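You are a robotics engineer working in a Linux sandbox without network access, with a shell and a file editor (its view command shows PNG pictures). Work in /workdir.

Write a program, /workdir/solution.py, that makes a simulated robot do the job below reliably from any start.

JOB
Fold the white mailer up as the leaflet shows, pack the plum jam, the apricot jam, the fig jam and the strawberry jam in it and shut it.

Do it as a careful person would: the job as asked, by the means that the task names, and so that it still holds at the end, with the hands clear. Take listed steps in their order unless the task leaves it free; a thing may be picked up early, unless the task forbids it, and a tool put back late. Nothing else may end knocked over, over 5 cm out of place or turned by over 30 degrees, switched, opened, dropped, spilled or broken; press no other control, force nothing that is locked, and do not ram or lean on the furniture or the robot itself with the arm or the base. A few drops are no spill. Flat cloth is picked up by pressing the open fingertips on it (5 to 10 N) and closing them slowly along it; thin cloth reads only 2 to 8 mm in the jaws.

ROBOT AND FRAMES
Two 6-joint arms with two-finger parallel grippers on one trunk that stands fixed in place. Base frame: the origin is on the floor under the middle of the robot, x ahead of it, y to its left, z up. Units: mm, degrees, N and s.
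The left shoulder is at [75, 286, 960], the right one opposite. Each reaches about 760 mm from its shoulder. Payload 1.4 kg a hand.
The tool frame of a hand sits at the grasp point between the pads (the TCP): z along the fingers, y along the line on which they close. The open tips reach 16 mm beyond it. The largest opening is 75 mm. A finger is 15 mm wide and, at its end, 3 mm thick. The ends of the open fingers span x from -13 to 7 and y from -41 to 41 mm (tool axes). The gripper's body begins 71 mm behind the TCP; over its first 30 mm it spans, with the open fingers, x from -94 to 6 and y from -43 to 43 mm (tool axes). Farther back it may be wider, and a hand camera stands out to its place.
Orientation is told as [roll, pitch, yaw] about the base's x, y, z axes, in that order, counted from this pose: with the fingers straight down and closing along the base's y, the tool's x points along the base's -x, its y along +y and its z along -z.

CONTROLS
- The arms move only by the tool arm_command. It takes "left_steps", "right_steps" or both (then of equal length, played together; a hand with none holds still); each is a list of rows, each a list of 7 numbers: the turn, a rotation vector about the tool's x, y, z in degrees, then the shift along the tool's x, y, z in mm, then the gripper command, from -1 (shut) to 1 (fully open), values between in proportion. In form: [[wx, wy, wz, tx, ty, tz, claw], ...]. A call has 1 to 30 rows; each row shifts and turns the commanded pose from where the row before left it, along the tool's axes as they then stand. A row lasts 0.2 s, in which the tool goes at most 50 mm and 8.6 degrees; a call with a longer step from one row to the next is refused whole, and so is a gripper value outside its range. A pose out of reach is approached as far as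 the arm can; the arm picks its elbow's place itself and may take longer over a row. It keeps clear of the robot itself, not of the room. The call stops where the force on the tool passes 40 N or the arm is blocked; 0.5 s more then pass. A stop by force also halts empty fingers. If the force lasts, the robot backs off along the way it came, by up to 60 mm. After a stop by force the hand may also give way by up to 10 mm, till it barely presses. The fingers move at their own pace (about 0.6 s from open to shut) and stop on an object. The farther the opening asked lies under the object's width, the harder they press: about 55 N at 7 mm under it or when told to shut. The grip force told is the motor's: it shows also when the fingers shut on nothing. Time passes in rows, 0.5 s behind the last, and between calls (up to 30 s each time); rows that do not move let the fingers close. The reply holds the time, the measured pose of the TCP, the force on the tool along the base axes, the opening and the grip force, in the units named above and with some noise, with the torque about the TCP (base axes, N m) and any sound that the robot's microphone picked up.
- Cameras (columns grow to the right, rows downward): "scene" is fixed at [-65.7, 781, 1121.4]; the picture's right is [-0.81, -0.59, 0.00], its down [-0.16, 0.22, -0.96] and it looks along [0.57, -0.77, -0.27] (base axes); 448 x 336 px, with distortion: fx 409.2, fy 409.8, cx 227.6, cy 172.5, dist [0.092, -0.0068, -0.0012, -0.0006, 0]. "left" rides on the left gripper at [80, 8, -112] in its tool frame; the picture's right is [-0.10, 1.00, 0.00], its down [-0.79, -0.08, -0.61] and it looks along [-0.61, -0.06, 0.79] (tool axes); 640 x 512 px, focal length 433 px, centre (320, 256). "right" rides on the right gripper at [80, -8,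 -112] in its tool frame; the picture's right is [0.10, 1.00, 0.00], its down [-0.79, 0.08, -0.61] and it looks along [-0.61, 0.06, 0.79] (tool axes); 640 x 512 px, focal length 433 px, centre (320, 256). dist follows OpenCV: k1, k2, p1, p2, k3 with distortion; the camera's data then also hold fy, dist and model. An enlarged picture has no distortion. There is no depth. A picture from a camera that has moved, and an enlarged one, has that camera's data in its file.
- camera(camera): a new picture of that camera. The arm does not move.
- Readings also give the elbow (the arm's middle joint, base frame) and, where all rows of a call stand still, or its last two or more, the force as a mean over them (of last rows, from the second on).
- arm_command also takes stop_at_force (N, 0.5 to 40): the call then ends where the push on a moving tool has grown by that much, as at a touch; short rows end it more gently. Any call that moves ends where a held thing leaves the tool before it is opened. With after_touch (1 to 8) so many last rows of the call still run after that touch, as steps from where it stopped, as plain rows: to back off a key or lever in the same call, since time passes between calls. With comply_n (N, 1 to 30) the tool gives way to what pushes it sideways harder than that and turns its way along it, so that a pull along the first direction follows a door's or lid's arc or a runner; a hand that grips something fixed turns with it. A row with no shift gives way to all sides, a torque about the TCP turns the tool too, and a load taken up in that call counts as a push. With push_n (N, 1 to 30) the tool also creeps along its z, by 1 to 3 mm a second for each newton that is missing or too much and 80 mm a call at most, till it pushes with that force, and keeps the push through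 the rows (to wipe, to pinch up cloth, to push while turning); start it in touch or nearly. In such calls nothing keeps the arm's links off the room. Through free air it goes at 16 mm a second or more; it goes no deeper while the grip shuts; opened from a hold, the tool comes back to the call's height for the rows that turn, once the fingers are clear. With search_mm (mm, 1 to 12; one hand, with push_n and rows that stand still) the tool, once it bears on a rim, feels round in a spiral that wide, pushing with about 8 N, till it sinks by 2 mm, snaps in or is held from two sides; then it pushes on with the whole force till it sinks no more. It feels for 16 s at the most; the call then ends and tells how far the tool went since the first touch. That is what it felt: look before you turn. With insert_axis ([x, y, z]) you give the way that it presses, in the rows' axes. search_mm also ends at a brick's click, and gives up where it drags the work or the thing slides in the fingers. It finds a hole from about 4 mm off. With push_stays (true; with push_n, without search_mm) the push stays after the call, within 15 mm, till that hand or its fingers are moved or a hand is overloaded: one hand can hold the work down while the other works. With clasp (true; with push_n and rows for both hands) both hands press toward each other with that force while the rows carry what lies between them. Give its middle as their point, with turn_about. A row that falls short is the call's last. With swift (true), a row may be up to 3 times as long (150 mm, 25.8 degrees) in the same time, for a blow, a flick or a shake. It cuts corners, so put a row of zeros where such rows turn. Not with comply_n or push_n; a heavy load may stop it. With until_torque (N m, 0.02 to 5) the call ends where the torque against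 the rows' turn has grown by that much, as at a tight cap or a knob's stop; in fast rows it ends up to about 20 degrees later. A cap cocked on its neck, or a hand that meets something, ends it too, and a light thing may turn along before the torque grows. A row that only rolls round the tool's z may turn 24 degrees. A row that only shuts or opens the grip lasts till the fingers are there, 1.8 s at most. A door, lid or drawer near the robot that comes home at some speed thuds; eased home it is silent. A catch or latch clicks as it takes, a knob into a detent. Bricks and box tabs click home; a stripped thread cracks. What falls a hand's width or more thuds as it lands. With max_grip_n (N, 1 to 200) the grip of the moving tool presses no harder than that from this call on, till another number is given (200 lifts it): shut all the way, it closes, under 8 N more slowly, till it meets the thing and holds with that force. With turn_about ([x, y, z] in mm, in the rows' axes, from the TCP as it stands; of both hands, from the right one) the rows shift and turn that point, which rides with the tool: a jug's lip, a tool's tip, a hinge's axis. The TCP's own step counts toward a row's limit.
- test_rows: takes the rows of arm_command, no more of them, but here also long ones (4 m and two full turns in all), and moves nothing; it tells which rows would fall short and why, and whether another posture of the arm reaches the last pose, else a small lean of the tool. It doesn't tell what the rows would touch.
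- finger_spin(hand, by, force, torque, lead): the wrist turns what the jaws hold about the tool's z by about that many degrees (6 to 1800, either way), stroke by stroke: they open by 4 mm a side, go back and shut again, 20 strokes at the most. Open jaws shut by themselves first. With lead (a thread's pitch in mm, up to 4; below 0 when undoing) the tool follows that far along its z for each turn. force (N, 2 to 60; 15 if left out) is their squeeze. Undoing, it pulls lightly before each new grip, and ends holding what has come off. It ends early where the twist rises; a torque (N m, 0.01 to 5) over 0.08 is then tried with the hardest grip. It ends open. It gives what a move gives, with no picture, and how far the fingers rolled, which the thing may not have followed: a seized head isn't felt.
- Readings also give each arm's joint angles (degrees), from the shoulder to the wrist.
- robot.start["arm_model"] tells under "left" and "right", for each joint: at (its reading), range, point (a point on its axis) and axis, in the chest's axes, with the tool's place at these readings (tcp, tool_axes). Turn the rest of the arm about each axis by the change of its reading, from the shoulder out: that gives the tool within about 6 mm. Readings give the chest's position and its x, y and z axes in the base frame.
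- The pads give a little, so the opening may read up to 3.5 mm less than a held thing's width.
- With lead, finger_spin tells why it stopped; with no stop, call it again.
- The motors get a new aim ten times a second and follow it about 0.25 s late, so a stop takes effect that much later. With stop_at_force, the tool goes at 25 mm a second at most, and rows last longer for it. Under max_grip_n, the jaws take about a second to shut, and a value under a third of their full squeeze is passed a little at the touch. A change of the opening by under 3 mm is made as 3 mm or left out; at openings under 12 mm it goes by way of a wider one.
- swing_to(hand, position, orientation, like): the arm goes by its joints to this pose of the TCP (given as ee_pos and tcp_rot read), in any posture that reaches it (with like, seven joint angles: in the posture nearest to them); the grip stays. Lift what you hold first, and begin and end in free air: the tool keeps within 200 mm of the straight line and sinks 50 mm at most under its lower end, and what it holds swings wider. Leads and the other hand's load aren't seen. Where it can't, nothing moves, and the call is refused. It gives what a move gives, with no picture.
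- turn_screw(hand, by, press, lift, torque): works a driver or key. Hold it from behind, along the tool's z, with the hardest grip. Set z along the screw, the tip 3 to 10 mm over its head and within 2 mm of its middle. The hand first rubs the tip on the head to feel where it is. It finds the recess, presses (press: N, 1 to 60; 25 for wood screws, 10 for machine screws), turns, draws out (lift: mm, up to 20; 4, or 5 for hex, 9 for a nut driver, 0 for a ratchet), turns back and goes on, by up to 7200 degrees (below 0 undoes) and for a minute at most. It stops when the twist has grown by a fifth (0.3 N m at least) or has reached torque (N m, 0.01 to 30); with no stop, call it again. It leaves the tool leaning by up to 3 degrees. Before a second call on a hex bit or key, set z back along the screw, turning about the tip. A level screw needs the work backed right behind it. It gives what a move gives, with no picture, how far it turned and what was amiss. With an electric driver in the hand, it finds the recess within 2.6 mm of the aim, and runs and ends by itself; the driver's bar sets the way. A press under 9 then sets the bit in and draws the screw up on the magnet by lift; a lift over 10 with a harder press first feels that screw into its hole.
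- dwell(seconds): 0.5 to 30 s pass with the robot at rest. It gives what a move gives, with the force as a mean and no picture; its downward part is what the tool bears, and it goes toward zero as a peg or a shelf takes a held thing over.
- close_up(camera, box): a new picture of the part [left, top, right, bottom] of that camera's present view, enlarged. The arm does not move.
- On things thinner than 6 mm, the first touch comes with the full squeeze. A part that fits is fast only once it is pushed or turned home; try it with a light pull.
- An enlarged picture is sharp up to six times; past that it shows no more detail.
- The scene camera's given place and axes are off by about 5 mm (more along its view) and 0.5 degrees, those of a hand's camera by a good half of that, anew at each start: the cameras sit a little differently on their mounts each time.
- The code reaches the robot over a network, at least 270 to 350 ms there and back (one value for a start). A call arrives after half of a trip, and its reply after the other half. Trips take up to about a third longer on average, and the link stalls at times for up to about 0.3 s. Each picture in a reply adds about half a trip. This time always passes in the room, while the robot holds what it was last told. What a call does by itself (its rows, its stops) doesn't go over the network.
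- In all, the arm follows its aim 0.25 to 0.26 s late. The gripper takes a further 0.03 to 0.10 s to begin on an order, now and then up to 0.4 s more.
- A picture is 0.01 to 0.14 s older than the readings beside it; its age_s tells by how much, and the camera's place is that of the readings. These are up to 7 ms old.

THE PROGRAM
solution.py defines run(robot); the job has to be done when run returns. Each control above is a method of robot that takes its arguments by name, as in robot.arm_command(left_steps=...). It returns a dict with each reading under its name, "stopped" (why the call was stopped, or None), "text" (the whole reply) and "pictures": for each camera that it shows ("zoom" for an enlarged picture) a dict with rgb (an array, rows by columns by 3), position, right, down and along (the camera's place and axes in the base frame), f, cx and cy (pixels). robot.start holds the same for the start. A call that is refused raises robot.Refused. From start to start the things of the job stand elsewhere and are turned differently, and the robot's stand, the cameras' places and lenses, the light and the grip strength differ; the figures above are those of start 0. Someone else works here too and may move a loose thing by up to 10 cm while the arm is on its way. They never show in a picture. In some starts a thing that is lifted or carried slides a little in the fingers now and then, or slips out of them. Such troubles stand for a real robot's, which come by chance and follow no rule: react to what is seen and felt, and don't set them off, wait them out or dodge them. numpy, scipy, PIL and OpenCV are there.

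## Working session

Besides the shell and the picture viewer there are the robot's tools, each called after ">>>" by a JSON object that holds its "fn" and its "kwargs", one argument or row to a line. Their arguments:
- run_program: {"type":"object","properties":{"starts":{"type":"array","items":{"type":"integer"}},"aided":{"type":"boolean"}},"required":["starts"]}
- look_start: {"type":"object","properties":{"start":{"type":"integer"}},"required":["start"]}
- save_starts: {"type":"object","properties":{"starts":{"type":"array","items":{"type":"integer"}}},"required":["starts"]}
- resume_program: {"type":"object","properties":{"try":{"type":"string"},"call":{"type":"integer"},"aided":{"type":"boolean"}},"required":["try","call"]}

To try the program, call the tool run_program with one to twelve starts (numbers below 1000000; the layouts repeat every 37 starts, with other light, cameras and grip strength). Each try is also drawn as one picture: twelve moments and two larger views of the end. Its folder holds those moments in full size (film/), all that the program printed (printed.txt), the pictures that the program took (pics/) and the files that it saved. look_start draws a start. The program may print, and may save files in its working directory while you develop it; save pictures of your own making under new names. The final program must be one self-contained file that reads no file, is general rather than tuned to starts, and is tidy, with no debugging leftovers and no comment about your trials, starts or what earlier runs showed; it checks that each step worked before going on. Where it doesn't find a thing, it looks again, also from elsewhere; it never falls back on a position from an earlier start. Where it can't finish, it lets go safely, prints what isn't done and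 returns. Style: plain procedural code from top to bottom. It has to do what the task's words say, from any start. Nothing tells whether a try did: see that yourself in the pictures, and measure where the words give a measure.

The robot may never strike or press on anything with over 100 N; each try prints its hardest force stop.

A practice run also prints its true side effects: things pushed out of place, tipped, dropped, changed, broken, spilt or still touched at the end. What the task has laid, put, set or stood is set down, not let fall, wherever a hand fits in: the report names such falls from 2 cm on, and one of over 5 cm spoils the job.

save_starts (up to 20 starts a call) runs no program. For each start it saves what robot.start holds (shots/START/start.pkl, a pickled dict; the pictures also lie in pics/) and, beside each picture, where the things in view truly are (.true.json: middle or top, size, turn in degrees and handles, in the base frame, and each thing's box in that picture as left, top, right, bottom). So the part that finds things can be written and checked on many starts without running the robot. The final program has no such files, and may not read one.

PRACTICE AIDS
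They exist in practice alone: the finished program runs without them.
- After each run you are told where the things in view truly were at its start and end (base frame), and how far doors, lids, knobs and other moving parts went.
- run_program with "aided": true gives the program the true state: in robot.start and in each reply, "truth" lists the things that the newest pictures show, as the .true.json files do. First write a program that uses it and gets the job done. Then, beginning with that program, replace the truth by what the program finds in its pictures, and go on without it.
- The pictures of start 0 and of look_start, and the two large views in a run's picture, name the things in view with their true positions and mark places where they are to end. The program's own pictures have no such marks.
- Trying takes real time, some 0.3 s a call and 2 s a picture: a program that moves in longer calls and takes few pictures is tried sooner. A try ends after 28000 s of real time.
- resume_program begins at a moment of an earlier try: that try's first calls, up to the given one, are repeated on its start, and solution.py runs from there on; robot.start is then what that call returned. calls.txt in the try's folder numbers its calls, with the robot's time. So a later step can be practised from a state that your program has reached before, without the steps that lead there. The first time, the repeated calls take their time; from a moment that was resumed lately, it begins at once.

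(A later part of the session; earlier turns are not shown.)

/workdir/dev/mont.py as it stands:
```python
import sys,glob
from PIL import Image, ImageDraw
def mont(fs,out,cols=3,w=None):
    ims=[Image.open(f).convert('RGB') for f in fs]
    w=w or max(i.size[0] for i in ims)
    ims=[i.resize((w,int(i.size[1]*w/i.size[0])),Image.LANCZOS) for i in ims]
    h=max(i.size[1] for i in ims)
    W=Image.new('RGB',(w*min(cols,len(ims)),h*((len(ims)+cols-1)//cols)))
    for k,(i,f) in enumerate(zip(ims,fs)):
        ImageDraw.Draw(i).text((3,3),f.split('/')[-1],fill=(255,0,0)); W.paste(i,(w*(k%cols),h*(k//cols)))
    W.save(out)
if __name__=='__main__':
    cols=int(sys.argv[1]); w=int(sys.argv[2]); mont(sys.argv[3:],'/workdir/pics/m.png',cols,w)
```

View /workdir/pics/m.png

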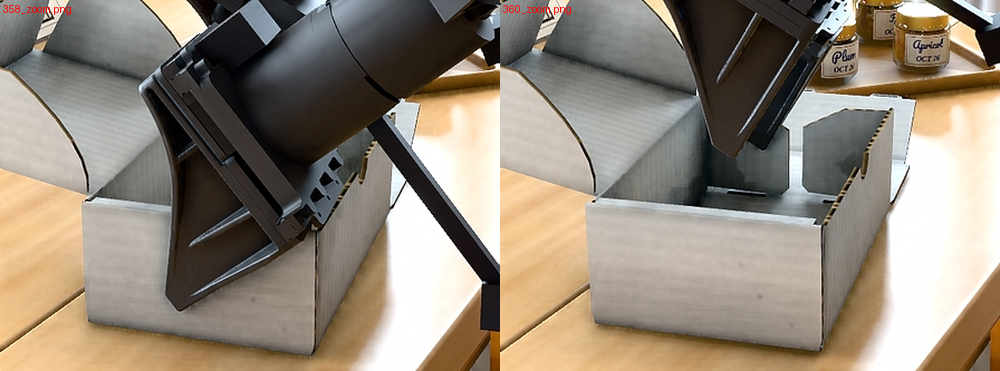

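```bash
cd /workdir; ls; ls dev src; wc -l src/*.py dev/*.py; cat dev/mk.sh; cat dev/last.sh
```

```text
__pycache__
dev
pics
runs
shots
solution.py
src
start0
summ.py
dev:
base.py
bf.py
bf2.py
cal1.py
cal2.py
cal3.py
card.py
comp.py
dry.py
e1.py
e10.py
e2.py
e3.py
e4.py
e5.py
e6.py
e7.py
e8.py
e9.py
h.py
kin.py
kinfit.py
last.sh
lay.py
layouts.py
mk.sh
mont.py
off.py
rect.py
s.py
s_old.py
vfit.py
vis0.py
x.py

src:
a_geo.py
b_card.py
c_est.py
d_move.py
e_find.py
  109 src/a_geo.py
   89 src/b_card.py
  285 src/c_est.py
  152 src/d_move.py
   38 src/e_find.py
   67 dev/base.py
   21 dev/bf.py
   35 dev/bf2.py
   18 dev/cal1.py
   62 dev/cal2.py
   74 dev/cal3.py
   58 dev/card.py
   22 dev/comp.py
   27 dev/dry.py
   16 dev/e1.py
   13 dev/e10.py
   23 dev/e2.py
   12 dev/e3.py
   25 dev/e4.py
   10 dev/e5.py
   20 dev/e6.py
    7 dev/e7.py
    7 dev/e8.py
   11 dev/e9.py
  152 dev/h.py
   38 dev/kin.py
   16 dev/kinfit.py
   19 dev/lay.py
   11 dev/layouts.py
   13 dev/mont.py
    8 dev/off.py
   14 dev/rect.py
  213 dev/s.py
   63 dev/s_old.py
   24 dev/vfit.py
   40 dev/vis0.py
   28 dev/x.py
 1840 total
#!/bin/bash
cd /workdir; cat src/[a-y]_*.py dev/h.py "$@" > solution.py; python3 -m py_compile solution.py
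#!/bin/bash
# last.sh [cols w hide-regex]: log of the newest run, montage of its own close-ups
cd /workdir; R=$(ls -dt runs/* | head -1); echo $R; sed -E "s/ (${3:-none})=-?[0-9.]+\??//g; s/hand in box moved//" $R/log.txt | cut -c1-280; tail -3 $R/printed.txt | cut -c1-200
N=$(grep -c '^snap' $R/snaps.txt 2>/dev/null); [ "${N:-0}" -gt 0 ] && python3 dev/mont.py ${1:-4} ${2:-400} $(ls $R/pics/*zoom*.png | tail -$N)
```

```bash
cd /workdir; cat src/a_geo.py src/b_card.py
```

```text
"""Folds a roll-end mailer from its flat blank, packs four jars of jam in it and shuts it.

Units are mm, degrees and N. A pose is a pair (TCP position, tool axes).
"""
import re
from types import SimpleNamespace

import cv2
import numpy as np

TABLE = 770.0
SIDE = {'left': 1.0, 'right': -1.0}
UP = np.array([0.0, 0.0, 1.0])
S = SimpleNamespace()


class Unfinished(Exception):
    """A step of the job could not be done."""


# ---------------------------------------------------------------- geometry

def rot(vector):
    return cv2.Rodrigues(np.radians(np.asarray(vector, float)))[0]


def rot_vector(R):
    return np.degrees(cv2.Rodrigues(R)[0][:, 0])


def heading(azimuth):
    return np.array([np.cos(np.radians(azimuth)), np.sin(np.radians(azimuth)), 0.0])


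def wrapped(angle):
    return (angle + 180.0) % 360.0 - 180.0


def tool_axes(yaw, toward=0.0, lean=0.0):
    """The tool points down, is turned by yaw, then leans till its fingers point toward an azimuth."""
    return rot(lean * heading(toward - 90)) @ rot(yaw * UP) @ np.diag([-1.0, 1.0, -1.0])


def roll_pitch_yaw(R):
    M = R @ tool_axes(0)
    return np.degrees([np.arctan2(M[2, 1], M[2, 2]), -np.arcsin(M[2, 0]), np.arctan2(M[1, 0], M[0, 0])])


# ---------------------------------------------------------------- the arms

JOINT_LOW = np.array([-148.0, -88, 2, -88, 2, -118])
JOINT_HIGH = np.array([173.0, 118, 175, 88, 178, 118])
JOINT_STIFFNESS = np.array([300.0, 330, 260, 14, 14, 8])    # N m / rad, motor and gears together
MOTOR_GIVE = np.array([0.12, 0.12, 0.15, 3.7, 4.3, 6.3])     # degrees / N m
FRICTION_LAG = np.array([0.08, 0.18, 0.25, 0.6, 0.4, 0.25])
TIP = 16.0


def joints_for(hand, p, R):
    """The joint angles of a pose, and the reach that is to spare there."""
    s = SIDE[hand]
    z = R[:, 2]
    wrist = p - 166.3 * z - 44.0 * R[:, 0] - [60, 300 * s, 960]
    azimuth = np.arctan2(wrist[1], wrist[0])
    out = heading(np.degrees(azimuth))
    pitch = np.arctan2(-z[2], z @ out)
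    swing = np.arcsin(np.clip(z @ np.cross(UP, out), -1, 1))
    back = -(out * np.sin(pitch) + UP * np.cos(pitch))
    roll = np.arctan2(np.cross(back, R[:, 0]) @ z, back @ R[:, 0])
    r, h = wrist @ out - 20 - 74 * np.cos(pitch), wrist[2] + 74 * np.sin(pitch)
    upper, fore = 264.0, 252.24
    d = np.clip(np.hypot(r, h), 30, upper + fore - 1e-6)
    shoulder = np.arctan2(r, h) - np.arccos((upper ** 2 + d ** 2 - fore ** 2) / (2 * upper * d))
    elbow = np.pi - np.arccos((upper ** 2 + fore ** 2 - d ** 2) / (2 * upper * fore)) + np.arctan2(60, 245)
    q = [-s * azimuth, shoulder, elbow, pitch - shoulder - elbow + np.pi / 2, np.pi / 2 + s * swing, -s * roll]
    return np.degrees(q), upper + fore - np.hypot(r, h)


def margin(hand, p, R):
    q, spare = joints_for(hand, p, R)
    return min(np.min(q - JOINT_LOW), np.min(JOINT_HIGH - q), spare)


def chain(hand, q):
    """The pose at these joint angles, with each joint's axis and a point on it."""
    s = SIDE[hand]
    offsets = ([60, 300 * s, 960], [20, 0, 0], [0, 0, 264], [245, 0, 60], [74, 0, 0], [0, 0, 0])
    own_axes = ([0, 0, -s], [0, 1, 0], [0, 1, 0], [0, 1, 0], [0, 0, s], [-s, 0, 0])
    p, A, points, axes = np.zeros(3), np.eye(3), [], []
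    for offset, axis, angle in zip(offsets, np.array(own_axes, float), q - [0, 0, 90, 0, 90, 0]):
        p = p + A @ offset
        points.append(p)
        axes.append(A @ axis)
        A = A @ rot(axis * angle)
    R = A @ [[0, 0, 1], [0, 1, 0], [-1, 0, 0]]
    return p + R @ [44, 0, 166.3], R, np.array(points), np.array(axes)


def torques(points, axes, at, force):
    """The joint torques in N m that a force at a point gives."""
    return np.sum(axes * np.cross(at - points, force), axis=1) / 1000


def gravity(hand, q):
    p, R, points, axes = chain(hand, q)
    masses = ((1.0, points[2], 1), (0.8, points[3], 2), (0.4, points[4], 3), (0.7, p + R @ [-44, 0, -100], 5))
    return sum(torques(points, axes, at, -9.81 * m * UP) * (np.arange(6) <= last) for m, at, last in masses)


# ---------------------------------------------------------------- the mailer
# Its own frame: u runs from the front wall to the lid, v to the left, z up, from the middle of the floor.

CARD = 2.8


def mirrored(points, su=1, sv=1):
    return [(su * u, sv * v) for u, v in points]


def symmetric(half):
    return half + mirrored(half[::-1], sv=-1)


def die_line():
    """For each panel its parent, a point on its crease, the way it lies from there, and its outline."""
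    notch = [(-120 + 10.5 * np.cos(a), 10.5 * np.sin(a)) for a in np.radians([15, 45, 70, 90])]
    corner = [(265 + 22 * np.sin(a), 49.5 + 22 * np.cos(a)) for a in np.radians([0, 22, 45, 68, 90])]
    ear = [(59, 84.8), (59, 132), (63, 136.3), (100, 136.3), (114.3, 113), (117, 84.8)]
    wing = [(122, 76.7), (123.5, 89), (131, 102), (145, 115), (169, 128.5), (203, 128.5), (222, 76.7)]
    panels = {
        'floor': (None, (0, 0), (0, 0), symmetric([(-57.5, 88.2), (57.5, 88.2)])),
        'front': ('floor', (-57.5, 0), (-1, 0), symmetric(notch + [(-120, 84.8), (-57.5, 84.8)])),
        'back': ('floor', (57.5, 0), (1, 0), symmetric([(57.5, 84.5), (120.5, 84.5)])),
        'lid': ('back', (120.5, 0), (1, 0), symmetric([(120.5, 76.7), (231, 76.7)])),
        'tuck': ('lid', (231, 0), (1, 0), symmetric([(231, 71.5)] + corner))}
    for s in (1, -1):
        strips = (('outer', 'floor', 88.2, 57.5, 151.3, 57.5), ('top', ('outer', s), 151.3, 53.8, 158, 53.5),
                  ('inner', ('top', s), 158, 53.5, 216, 50.5))
        for name, parent, v0, u0, v1, u1 in strips:
            panels[name, s] = (parent, (0, v0 * s), (0, s), mirrored([(-u0, v0), (-u1, v1), (u1, v1), (u0, v0)], sv=s))
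        panels['front ear', s] = ('front', (0, 84.8 * s), (0, s), mirrored(ear, -1, s))
        panels['back ear', s] = ('back', (0, 84.8 * s), (0, s), mirrored(ear, 1, s))
        panels['wing', s] = ('lid', (0, 76.7 * s), (0, s), mirrored(wing, 1, s))
    return panels


PANELS = die_line()
CREASES = list(PANELS)[1:]
SLOTS = [mirrored([(18, 79.5), (18, 83.5), (41, 83.5), (41, 79.5)], su, sv) for su in (1, -1) for sv in (1, -1)]


def panel_frames(folds):
    """For each panel (R, t), which take (u, v, height over the card's mid-plane) into the mailer's frame."""
    frames = {'floor': (np.eye(3), CARD / 2 * UP)}
    for name in CREASES:
        parent, at, way, _ = PANELS[name]
        R, t = frames[parent]
        Q, at = rot(np.array([way[1], -way[0], 0.0]) * folds.get(name, 0.0)), np.array([*at, 0.0])
        frames[name] = (R @ Q, t + R @ (at - Q @ at))
    return frames


def within(outline, point):
    return cv2.pointPolygonTest(np.float32(outline), (float(point[0]), float(point[1])), False) >= 0


def edge_samples(step=5.0):
    """Rows of (panel number, u, v, outward normal, whether it is a cut edge) along every panel's outline."""
    rows = []
    for k, (name, (_, _, _, outline)) in enumerate(PANELS.items()):
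        for ring in [outline] + (SLOTS if name == 'floor' else []):
            corners = np.array(ring, float)
            for a, b in zip(corners, np.roll(corners, -1, axis=0)):
                length = np.linalg.norm(b - a)
                if length < step:
                    continue
                normal = np.array([b[1] - a[1], a[0] - b[0]]) / length
                if within(ring, (a + b) / 2 + 0.3 * normal) == (ring is outline):
                    normal = -normal
                for share in (np.arange(length // step) + 0.5) / (length // step):
                    point = a + (b - a) * share
                    joined = ring is outline and any(within(p[3], point + 0.4 * normal) for p in PANELS.values())
                    rows.append([k, *point, *normal, not joined])
    return np.array(rows)


def panel_raster():
    """The panel number at each half millimetre of the blank, from u = -130 and v = -230; 255 is air."""
    raster = np.full((920, 860), 255, np.uint8)
    for k, outline in [*enumerate(p[3] for p in PANELS.values()), *((255, slot) for slot in SLOTS)]:
        cv2.fillPoly(raster, [np.int32(np.round((np.array(outline) + [130, 230]) * 2))], k)
    return raster


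EDGES = edge_samples()
RASTER = panel_raster()
```

```bash
cd /workdir; cat src/c_est.py
```

```text
# ---------------------------------------------------------------- what is known, and how well
# One vector S.x with its covariance S.P holds, for each arm, how the true joints differ from their readings and
# how the camera sits; then the mailer's place on the table and the angle of each crease.

OFFSET, FLEX, SLACK, LAG, PLAY, MOUNT = (np.arange(a, b) for a, b in ((0, 6), (6, 10), (10, 12), (12, 18), (18, 24), (24, 30)))
ARM = {'left': np.arange(30), 'right': 30 + np.arange(30)}
BOX = 60 + np.arange(3)
FOLD = {name: 63 + k for k, name in enumerate(CREASES)}
PLAY_SPREAD = 0.22
ARM_SPREAD = np.r_[[1.5, 2, 2, 2, 2, 2], [0.15, 0.3, 0.6, 0.6], [0.4, 0.4], [0.25] + [0.1] * 5, [PLAY_SPREAD] * 6,
                   [2.5, 2, 3, 0.3, 0.3, 0.3]]


def begin_estimate():
    S.x = np.zeros(63 + len(CREASES))
    S.x[BOX] = 420, 200, 0
    S.P = np.diag(np.r_[ARM_SPREAD, ARM_SPREAD, [200, 200, 90], np.zeros(len(CREASES))] ** 2)


def expect(index, value, spread):
    """Replaces what was known about these numbers."""
    S.x[index] = value
    S.P[index, :] = 0
    S.P[:, index] = 0
    S.P[index, index] = np.square(spread)


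def doubt(index, spread):
    S.P[index, index] += np.square(spread)


def folds(x):
    return {name: x[k] for name, k in FOLD.items()}


def fold(name):
    return S.x[FOLD[name]]


def box_frame(x):
    return np.array([*x[BOX[:2]], TABLE]), rot(x[BOX[2]] * UP)


def world(point):
    origin, A = box_frame(S.x)
    return origin + np.asarray(point, float) @ A.T


def joint_error(x, hand, load, way):
    """True minus read joint angles, under these gravity torques and after moving this way."""
    a = x[ARM[hand]]
    return (a[OFFSET] + a[PLAY] + a[LAG] * way + np.r_[0, a[FLEX], 0] * load
            + np.r_[0, 0, 0, a[SLACK], 0] * np.tanh(load / 0.1))


def read_joints(hand):
    roll, pitch, yaw = S.reading[hand + '_tcp_rot']
    R = rot([0, 0, yaw]) @ rot([0, pitch, 0]) @ rot([roll, 0, 0]) @ tool_axes(0)
    return joints_for(hand, np.array(S.reading[hand + '_ee_pos'], float), R)[0]


def true_pose(hand):
    q = read_joints(hand)
    return chain(hand, q + joint_error(S.x, hand, gravity(hand, q), S.way[hand]))[:2]


def gap(hand):
    return S.reading[hand + '_finger_gap']


def update(residuals, prior, free, scale, noise):
    """Moves S.x to where it best explains residuals(x), outliers aside; returns the covariance there."""
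    mean, P = prior
    free = free[np.diag(P)[free] > 1e-8]
    for _ in range(2):
        r = residuals(S.x)
        J = np.zeros((len(r), len(mean)))
        for k in free:
            x = S.x.copy()
            x[k] += 0.01
            J[:, k] = (residuals(x) - r) / 0.01
        weighted = J.T / (noise ** 2 * (1 + (r / scale) ** 2))
        posterior = np.linalg.solve(np.eye(len(mean)) + P @ weighted @ J, P)
        S.x = mean + posterior @ weighted @ (J @ (S.x - mean) - r)
    return (posterior + posterior.T) / 2


# ---------------------------------------------------------------- pictures

FINGER = np.array([(x, y, z) for z, back, thick in ((16, -4, 3), (-11, -23, 7), (-37, -42, 18), (-51, -58, 25), (-62, -75, 25))
                   for x in (back, 6) for y in (0, thick)], float)


def camera_mount(x, hand):
    """The camera's place and its right, down and along axes in the tool's frame."""
    s = SIDE[hand]
    along = np.array([-0.6095, -0.0597 * s, 0.7906])
    right = np.array([-0.0975 * s, 0.9952, 0.0])
    a = x[ARM[hand]][MOUNT]
    return a[:3] + [80, 7.85 * s, -111.45], rot(a[3:]) @ np.column_stack([right, np.cross(along, right), along])


def camera_pose(x, view):
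    p, R = chain(view.hand, view.q + joint_error(x, view.hand, view.load, view.way))[:2]
    place, axes = camera_mount(x, view.hand)
    return p + R @ place, R @ axes


def project(view, camera, points):
    local = (points - camera[0]) @ camera[1]
    return view.centre + view.f * local[..., :2] / np.maximum(local[..., 2:], 1.0)


def rays(view, camera, pixels):
    flat = (pixels - view.centre) / view.f
    return np.concatenate([flat, np.ones_like(flat[..., :1])], axis=-1) @ camera[1].T


def sample(image, pixels):
    """The image's values at these pixels, zero beyond its border."""
    pixels = np.float32(pixels)
    values = cv2.remap(image, pixels.reshape(len(pixels), -1, 2), None, cv2.INTER_LINEAR)
    return values.reshape(pixels.shape[:-1] + image.shape[2:])


def make_view(hand, picture):
    """A hand camera's picture with the arm's state, its log brightness and warmth, and where the gripper is not."""
    q = read_joints(hand)
    logs = np.log(cv2.GaussianBlur(picture['rgb'].astype(np.float32), (0, 0), 0.7) + 12)
    view = SimpleNamespace(hand=hand, q=q, load=gravity(hand, q), way=S.way[hand].copy(), gap=gap(hand), rgb=picture['rgb'],
                           f=picture['f'], centre=np.array([picture['cx'], picture['cy']]) - 0.5,
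                           bright=logs.mean(axis=2), warm=logs[..., 0] - logs[..., 2])
    view.clear = np.ones(view.bright.shape, np.float32)
    view.clear[385:] = 0
    for s in (1, -1):
        finger = project(view, camera_mount(S.x, hand), (FINGER + [0, view.gap / 2, 0]) * [1, s, 1])
        for k in range(0, len(FINGER) - 4, 4):
            cv2.fillConvexPoly(view.clear, cv2.convexHull(np.int32(finger[k:k + 8])), 0)
    view.clear = cv2.erode(view.clear, np.ones((15, 15)), borderValue=0)
    return view


def look(hand):
    return make_view(hand, S.robot.camera(camera=hand)['pictures'][hand])


def fit_fingertips(views):
    """Finds how the camera sits on its gripper from where the open fingertips show in these views."""
    view = views[0]
    grey = np.percentile([v.rgb.mean(axis=2) for v in views], 70, axis=0).astype(np.float32)
    tips = np.array([[5.7, s * (view.gap / 2 + 2), 15.6] for s in (1, -1)])
    seen = []
    for u, v in np.int32(project(view, camera_mount(S.x, view.hand), tips)) - 25:
        patch = cv2.resize(grey[v:v + 60, u:u + 50], None, fx=4, fy=4)
        dark = patch < (np.percentile(patch[-30:], 10) + np.median(patch[:40])) / 2
        labels = cv2.connectedComponents(np.uint8(dark))[1]
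        rows, columns = np.nonzero(labels == np.bincount(labels[-8:][dark[-8:]], minlength=1).argmax())
        seen.append([u + columns[rows < rows.min() + 10].mean() / 4 - 0.4, v + rows.min() / 4 - 0.5])
    S.P = update(lambda x: (project(view, camera_mount(x, view.hand), tips) - seen).ravel(),
                 (S.x, S.P), ARM[view.hand][MOUNT], 25, 1.0)


def panel_poses(x):
    origin, A = box_frame(x)
    frames = panel_frames(folds(x))
    return np.array([A @ frames[name][0] for name in PANELS]), np.array([origin + A @ frames[name][1] for name in PANELS])


def on_panels(poses, panel, points):
    return np.einsum('nij,nj->ni', poses[0][panel], points) + poses[1][panel]


def first_panel(poses, eye, directions):
    """The number of the panel that each ray meets first, or -1."""
    first, nearest = np.full(directions.shape[:-1], -1), np.full(directions.shape[:-1], np.inf)
    for k, (R, t) in enumerate(zip(*poses)):
        start, along = (eye - t) @ R, directions @ R
        depth = -start[2] / np.where(np.abs(along[..., 2]) < 1e-9, 1e-9, along[..., 2])
        cell = np.int32(np.clip((start[:2] + depth[..., None] * along[..., :2] + [130.25, 230.25]) * 2, 0, [859, 919]))
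        hit = (RASTER[cell[..., 1], cell[..., 0]] == k) & (depth > 0) & (depth < nearest)
        first[hit], nearest[hit] = k, depth[hit]
    return first


def cardness(view):
    """For each pixel 1 where it looks like white card, -1 where it is coloured, 0 where it is dark or hidden."""
    top = np.percentile(view.bright[view.clear > 0], 90)
    return np.clip((0.27 - view.warm) / 0.1, -1, 1) * np.clip((view.bright - top + 1.0) / 0.3, 0, 1) * view.clear


def table_grid(middle, half, cell):
    steps = np.arange(-half, half + 1e-6, cell)
    x, y = np.meshgrid(middle[0] + steps, middle[1] + steps)
    return np.dstack([x, y, np.full_like(x, TABLE)])


def search_mailer(views, span, turn):
    """Slides and turns the mailer's shape over the table as the views show it; returns the best pose and its score."""
    cell, half = 4.0, 320.0
    cameras = [camera_pose(S.x, view) for view in views]
    origin = box_frame(S.x)[0]
    grid = table_grid(origin, half + span, cell)
    seen = sum(sample(cardness(view), project(view, camera, grid)) for view, camera in zip(views, cameras))
    shape = np.float32(first_panel(panel_poses(S.x), cameras[0][0], table_grid(origin, half, cell) - cameras[0][0]) >= 0)
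    rim = cv2.dilate(shape, np.ones((11, 11))) - shape
    core = cv2.erode(shape, np.ones((11, 11)))
    template = shape - 0.7 * core - rim
    best = (-np.inf,)
    for angle in np.arange(-turn, turn + 1e-6, 3.0):
        M = cv2.getRotationMatrix2D((half / cell, half / cell), -angle, 1)
        scores = cv2.matchTemplate(np.float32(np.clip(seen, -1, 1)), cv2.warpAffine(template, M, template.shape), cv2.TM_CCORR)
        _, score, _, (column, row) = cv2.minMaxLoc(scores)
        best = max(best, (score / np.abs(template).sum(), column * cell - span, row * cell - span, angle))
    return S.x[BOX] + best[1:], best[0]


def match_edges(view, reach):
    """Finds the mailer's outline against the table within reach pixels of where it should be."""
    camera, poses = camera_pose(S.x, view), panel_poses(S.x)
    panel = EDGES[:, 0].astype(int)
    facing = np.sign(np.sum((camera[0] - poses[1]) * poses[0][:, :, 2], axis=1))
    points = np.c_[EDGES[:, 1:3], facing[panel] * CARD / 2]
    outward = np.c_[EDGES[:, 3:5], np.zeros(len(EDGES))]

    def pixels(local):
        return project(view, camera, on_panels(poses, panel, local))

    at = pixels(points)
    normal = (pixels(points + np.cross(outward, UP)) - at)[:, ::-1] * [1, -1]
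    normal /= np.linalg.norm(normal, axis=1, keepdims=True) + 1e-9
    normal *= np.sign(np.sum(normal * (pixels(points + outward) - at), axis=1, keepdims=True))
    middle = pixels(points * [1, 1, 0])
    inside, outside = (first_panel(poses, camera[0], rays(view, camera, middle + d * normal)) for d in (-4, 4))
    use = (inside == panel) & (outside < 0) & (sample(view.clear, at) > 0.99)
    if use.sum() < 10:
        return None
    panel, points, at, normal = panel[use], points[use], at[use], normal[use]
    steps = np.arange(-reach - 3, reach + 6.01, 0.5)
    line = at[:, None] + steps[:, None] * normal[:, None]
    bright, warm = sample(view.bright, line), sample(view.warm, line)
    white = np.percentile(warm[:, :4], 35)
    card = np.clip(1 - (warm - white - 0.08) / 0.3, 0, 1)
    drop = (card[:, :-4] - card[:, 4:])[:, :-6] * (bright[:, :-10] > np.median(bright[:, :4]) - 0.7)
    k, rows = np.clip(drop.argmax(axis=1), 1, drop.shape[1] - 2), np.arange(len(drop))
    before, peak, after = drop[rows, k - 1], drop[rows, k], drop[rows, k + 1]
    offset = steps[k + 2] + 0.25 * np.clip((before - after) / np.minimum(before - 2 * peak + after, -1e-6), -2, 2)
    found = (peak > 0.2) & (warm[rows, k + 10] > white + 0.2) & (bright[rows, k + 10] > bright[rows, k] - 1.6)
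    return SimpleNamespace(panel=panel[found], points=points[found], normal=normal[found], tried=panel,
                           target=(at + offset[:, None] * normal)[found])


def edge_residuals(x, view, edges):
    at = project(view, camera_pose(x, view), on_panels(panel_poses(x), edges.panel, edges.points))
    return np.sum((at - edges.target) * edges.normal, axis=1)


def fit_view(view, reaches=(14, 7, 4), guess=None):
    """Refines the estimate by one view, starting from a guess at the mailer's pose if one is given.

    Returns the share of the outline in view that fits; a view that fits badly changes nothing.
    """
    prior = (S.x, S.P)
    free = np.r_[ARM[view.hand], BOX, list(FOLD.values())]
    if guess is not None:
        corners = np.array([[u, v, 0.0] for u in (-80, 120) for v in (-120, 120)])

        def corner_pixels(x):
            origin, A = box_frame(x)
            return project(view, camera_pose(x, view), origin + corners @ A.T).ravel()

        S.x = S.x.copy()
        S.x[BOX] = guess
        target = corner_pixels(S.x)
        update(lambda x: corner_pixels(x) - target, prior, free, 1e3, 2.0)
    for reach in reaches:
        edges = match_edges(view, reach)
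        if edges is None or len(edges.panel) < 15:
            S.x = prior[0]
            return 0.0
        P = update(lambda x: edge_residuals(x, view, edges), prior, free, max(reach / 3, 1.2), max(reach / 2, 2.5))
    share = np.sum(np.abs(edge_residuals(S.x, view, edges)) < 2) / len(edges.tried)
    S.x, S.P = (S.x, P) if share > 0.25 else prior
    return share
```

```bash
cd /workdir; cat src/d_move.py src/e_find.py
```

```text
# ---------------------------------------------------------------- moving

def aim(pose, grip=None, force=(0, 0, 0), off=0.0, shut=False):
    """A way point: the true pose, the opening, and the force to give there at a fingertip off the middle.

    With shut the jaws are told to close all the way, and the opening is the one that they should stop at.
    """
    return SimpleNamespace(p=np.asarray(pose[0], float), R=pose[1], grip=grip, force=np.asarray(force, float), off=off, shut=shut)


def take_reading(reply):
    S.reading = reply
    for hand in SIDE:
        q = read_joints(hand)
        kept = np.ones(len(S.x))
        kept[ARM[hand][PLAY]] = np.exp(-np.abs(q - S.joints[hand]) / 30)
        S.x = S.x * kept
        S.P = S.P * np.outer(kept, kept) + np.diag((1 - kept ** 2) * PLAY_SPREAD ** 2)
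        S.way[hand] = np.clip(S.way[hand] + (q - S.joints[hand]) / 0.4, -1, 1)
        S.joints[hand] = q


def forget_aim(hand):
    """After a stop the commanded pose is no longer known, and is reckoned from the readings."""
    q = read_joints(hand)
    p, _, points, axes = chain(hand, q)
    load = torques(points, axes, p, S.reading[hand + '_contact_force']) + axes @ S.reading[hand + '_ft_torque']
    S.command[hand], S.reckoned[hand] = chain(hand, q - MOTOR_GIVE * load)[:2], True
    S.aim[hand] = aim(true_pose(hand), S.aim[hand].grip if hand in S.aim else gap(hand))


def rows_through(hand, points):
    """Rows for arm_command, with the arm's errors and its give under each point's force allowed for."""
    rows, way, last = [], S.way[hand], joints_for(hand, S.aim[hand].p, S.aim[hand].R)[0]
    for point in points:
        q = joints_for(hand, point.p, point.R)[0]
        way, last = np.clip(way + (q - last) / 0.4, -1, 1), q
        give = np.degrees(torques(*chain(hand, q)[2:], point.p + point.R @ [0, point.off, TIP], point.force) / JOINT_STIFFNESS)
        p, R = chain(hand, q - joint_error(S.x, hand, gravity(hand, q), way) + give + FRICTION_LAG * way)[:2]
        p0, R0 = S.command[hand]
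        turn, shift = rot_vector(R0.T @ R), p - p0
        count = int(max(np.linalg.norm(turn) / 8.5, np.linalg.norm(shift) / 49)) + 1
        for k in range(count):
            step = (R0 @ rot(turn * k / count)).T @ shift / count
            rows.append([*map(float, turn / count), *map(float, step), -1.0 if point.shut else float(np.clip(point.grip / 37.5 - 1, -1, 1))])
        S.command[hand], S.aim[hand] = (p, R), point
    return rows


def between(hand, points, step):
    """The way points with straight steps of at most this length filled in."""
    last, out = S.aim[hand], []
    for point in points:
        grip = last.grip if point.grip is None else point.grip
        turn = rot_vector(last.R.T @ point.R)
        count = int(max(np.linalg.norm(point.p - last.p) / step, np.linalg.norm(turn) / min(7, step / 2),
                        np.linalg.norm(point.force - last.force) / 3)) + 1
        for share in np.arange(1, count + 1) / count:
            out.append(aim((last.p + (point.p - last.p) * share, last.R @ rot(turn * share)), last.grip + (grip - last.grip) * share,
                           last.force + (point.force - last.force) * share, last.off + (point.off - last.off) * share, point.shut))
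        last = out[-1]
    return out


def move(step=30.0, rest=1, options=None, carrying=False, **ways):
    """Takes one hand or both through their way points; tells whether the move ran to its end.

    Card that comes out of the jaws is no reason to stop unless something is being carried.
    """
    filled = {hand: between(hand, points, step) for hand, points in ways.items()}
    for hand, points in filled.items():
        if min(margin(hand, point.p, point.R) for point in points) < -1:
            raise Unfinished(f'the {hand} arm cannot reach where it has to go')
    count = max(map(len, filled.values())) + rest
    filled = {hand: points + points[-1:] * (count - len(points)) for hand, points in filled.items()}
    done = 0
    while done < count:
        for hand, point in S.holding.items():
            if hand not in filled and S.aim[hand] is not point:
                filled[hand] = [point] * count
        rows = {hand + '_steps': rows_through(hand, points[done:done + 26]) for hand, points in filled.items()}
        length = max(map(len, rows.values()))
        for own in rows.values():
            own += [[0.0] * 6 + own[-1][6:]] * (length - len(own))
        reply = S.robot.arm_command(**rows, **(options or {}))
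        take_reading(reply)
        if not reply['stopped'] and 'out of reach' not in reply['text']:
            done += 26
            continue
        for hand in SIDE:
            forget_aim(hand)
        row = re.search(r'stopped in row (\d+).*left the tool', reply['text'])
        if carrying or not row:
            return False
        done += max(int(row[1]) - 1, 1)
    return True


def swing(hand, pose, grip=None, floor=TABLE + 150):
    """Way points that turn the joints evenly to a pose, with the TCP kept over a height between the ends."""
    start, end = joints_for(hand, S.aim[hand].p, S.aim[hand].R)[0], joints_for(hand, *pose)[0]
    count = int(np.abs(end - start).max() / 5) + 1
    points = [aim(chain(hand, start + (end - start) * k / count)[:2], grip) for k in range(1, count + 1)]
    return points


def view_pose(target, distance, R):
    """The pose with these axes from which the camera sees the target just beyond the fingertips."""
    return target - R @ (np.array([80, 0, -111]) + distance * np.array([-0.44, 0, 0.9])), R


def begin(robot):
    S.robot, S.reading = robot, robot.start
    begin_estimate()
    S.joints = {hand: read_joints(hand) for hand in SIDE}
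    S.way = {hand: np.zeros(6) for hand in SIDE}
    S.command, S.aim, S.reckoned, S.holding = {}, {}, {}, {}
    for hand in SIDE:
        forget_aim(hand)


def at(point, axes, grip=0.0, finger=0, force=(0, 0, 0), shut=False):
    """A way point told in the mailer's frame: where the fingertips are, or the inner edge of one of them."""
    A = box_frame(S.x)[1]
    R = A @ axes
    off = finger * (grip / 2 + 0.7)
    return aim((world(point) - R @ [0, off, TIP], R), grip, A @ np.asarray(force, float), off, shut)


def shifted(point, shift, grip=None):
    return aim((point.p + shift, point.R), point.grip if grip is None else grip)


def on(panel, angles, point, axes, grip=0.0, finger=0, force=(0, 0, 0), shut=False):
    """A way point that rides with a panel when the creases stand at these angles; told as for the flat blank."""
    R, t = panel_frames({**folds(S.x), **angles})[panel]
    return at(t + R @ np.asarray(point, float), R @ axes, grip, finger, force, shut)


def go(hand, point):
    """Goes through free air to a way point, turning the joints evenly."""
    move(**{hand: swing(hand, (point.p, point.R), point.grip)})
    if S.reckoned[hand]:
        p, R = S.command[hand]
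        like = np.insert(joints_for(hand, p, R)[0], 2, 0)
        try:
            take_reading(S.robot.swing_to(hand=hand, position=p.tolist(), orientation=roll_pitch_yaw(R).tolist(), like=like.tolist()))
            S.reckoned[hand] = False
        except S.robot.Refused:
            pass


# ---------------------------------------------------------------- finding the blank, and the arms' errors with it

def park(hand):
    s = SIDE[hand]
    move(**{hand: swing(hand, (np.array([290, 480 * s, 970]), tool_axes(20 * s)), 75)})


def outward(hand, point):
    """The azimuth from the arm's foot to a point."""
    return np.degrees(np.arctan2(point[1] - 300 * SIDE[hand], point[0] - 60))


def calibrate(hand):
    """Looks at the flat blank in several postures."""
    middle = world([20, 0, 0])
    middle[0] = np.clip(middle[0], 380, 450)
    views = []
    if hand == 'left':
        plans = [(0, 0, 0, 300), (80, 0, 15, 240), (60, 90, 25, 240), (0, -90, 25, 240), (-80, 0, 10, 260),
                 (-70, -90, 20, 220), (0, 90, 25, 220), (0, 180, 10, 240), (0, 0, 25, 240)]
    else:
        middle[1] = min(middle[1] - 50, 200)
        plans = [(0, 0, 20, 300), (-90, 0, 30, 240), (-90, 0, 42, 220), (-50, 20, 35, 240), (50, -20, 35, 240), (90, 0, 38, 240)]
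    azimuth = outward(hand, middle)
    for yaw, toward, lean, distance in plans:
        for nearer in range(0, 200, 20):
            pose = view_pose(middle - nearer * heading(azimuth), distance, tool_axes(azimuth + yaw, azimuth + toward, lean))
            if margin(hand, *pose) > 4:
                move(rest=2, **{hand: swing(hand, pose, 75)})
                views.append(look(hand))
                if len(views) == 1:
                    fit_view(views[0], (20, 10, 6, 4), search_mailer(views, 60, 9)[0])
                else:
                    fit_view(views[-1], (24, 14, 7, 4))
                break
    fit_fingertips(views)
```

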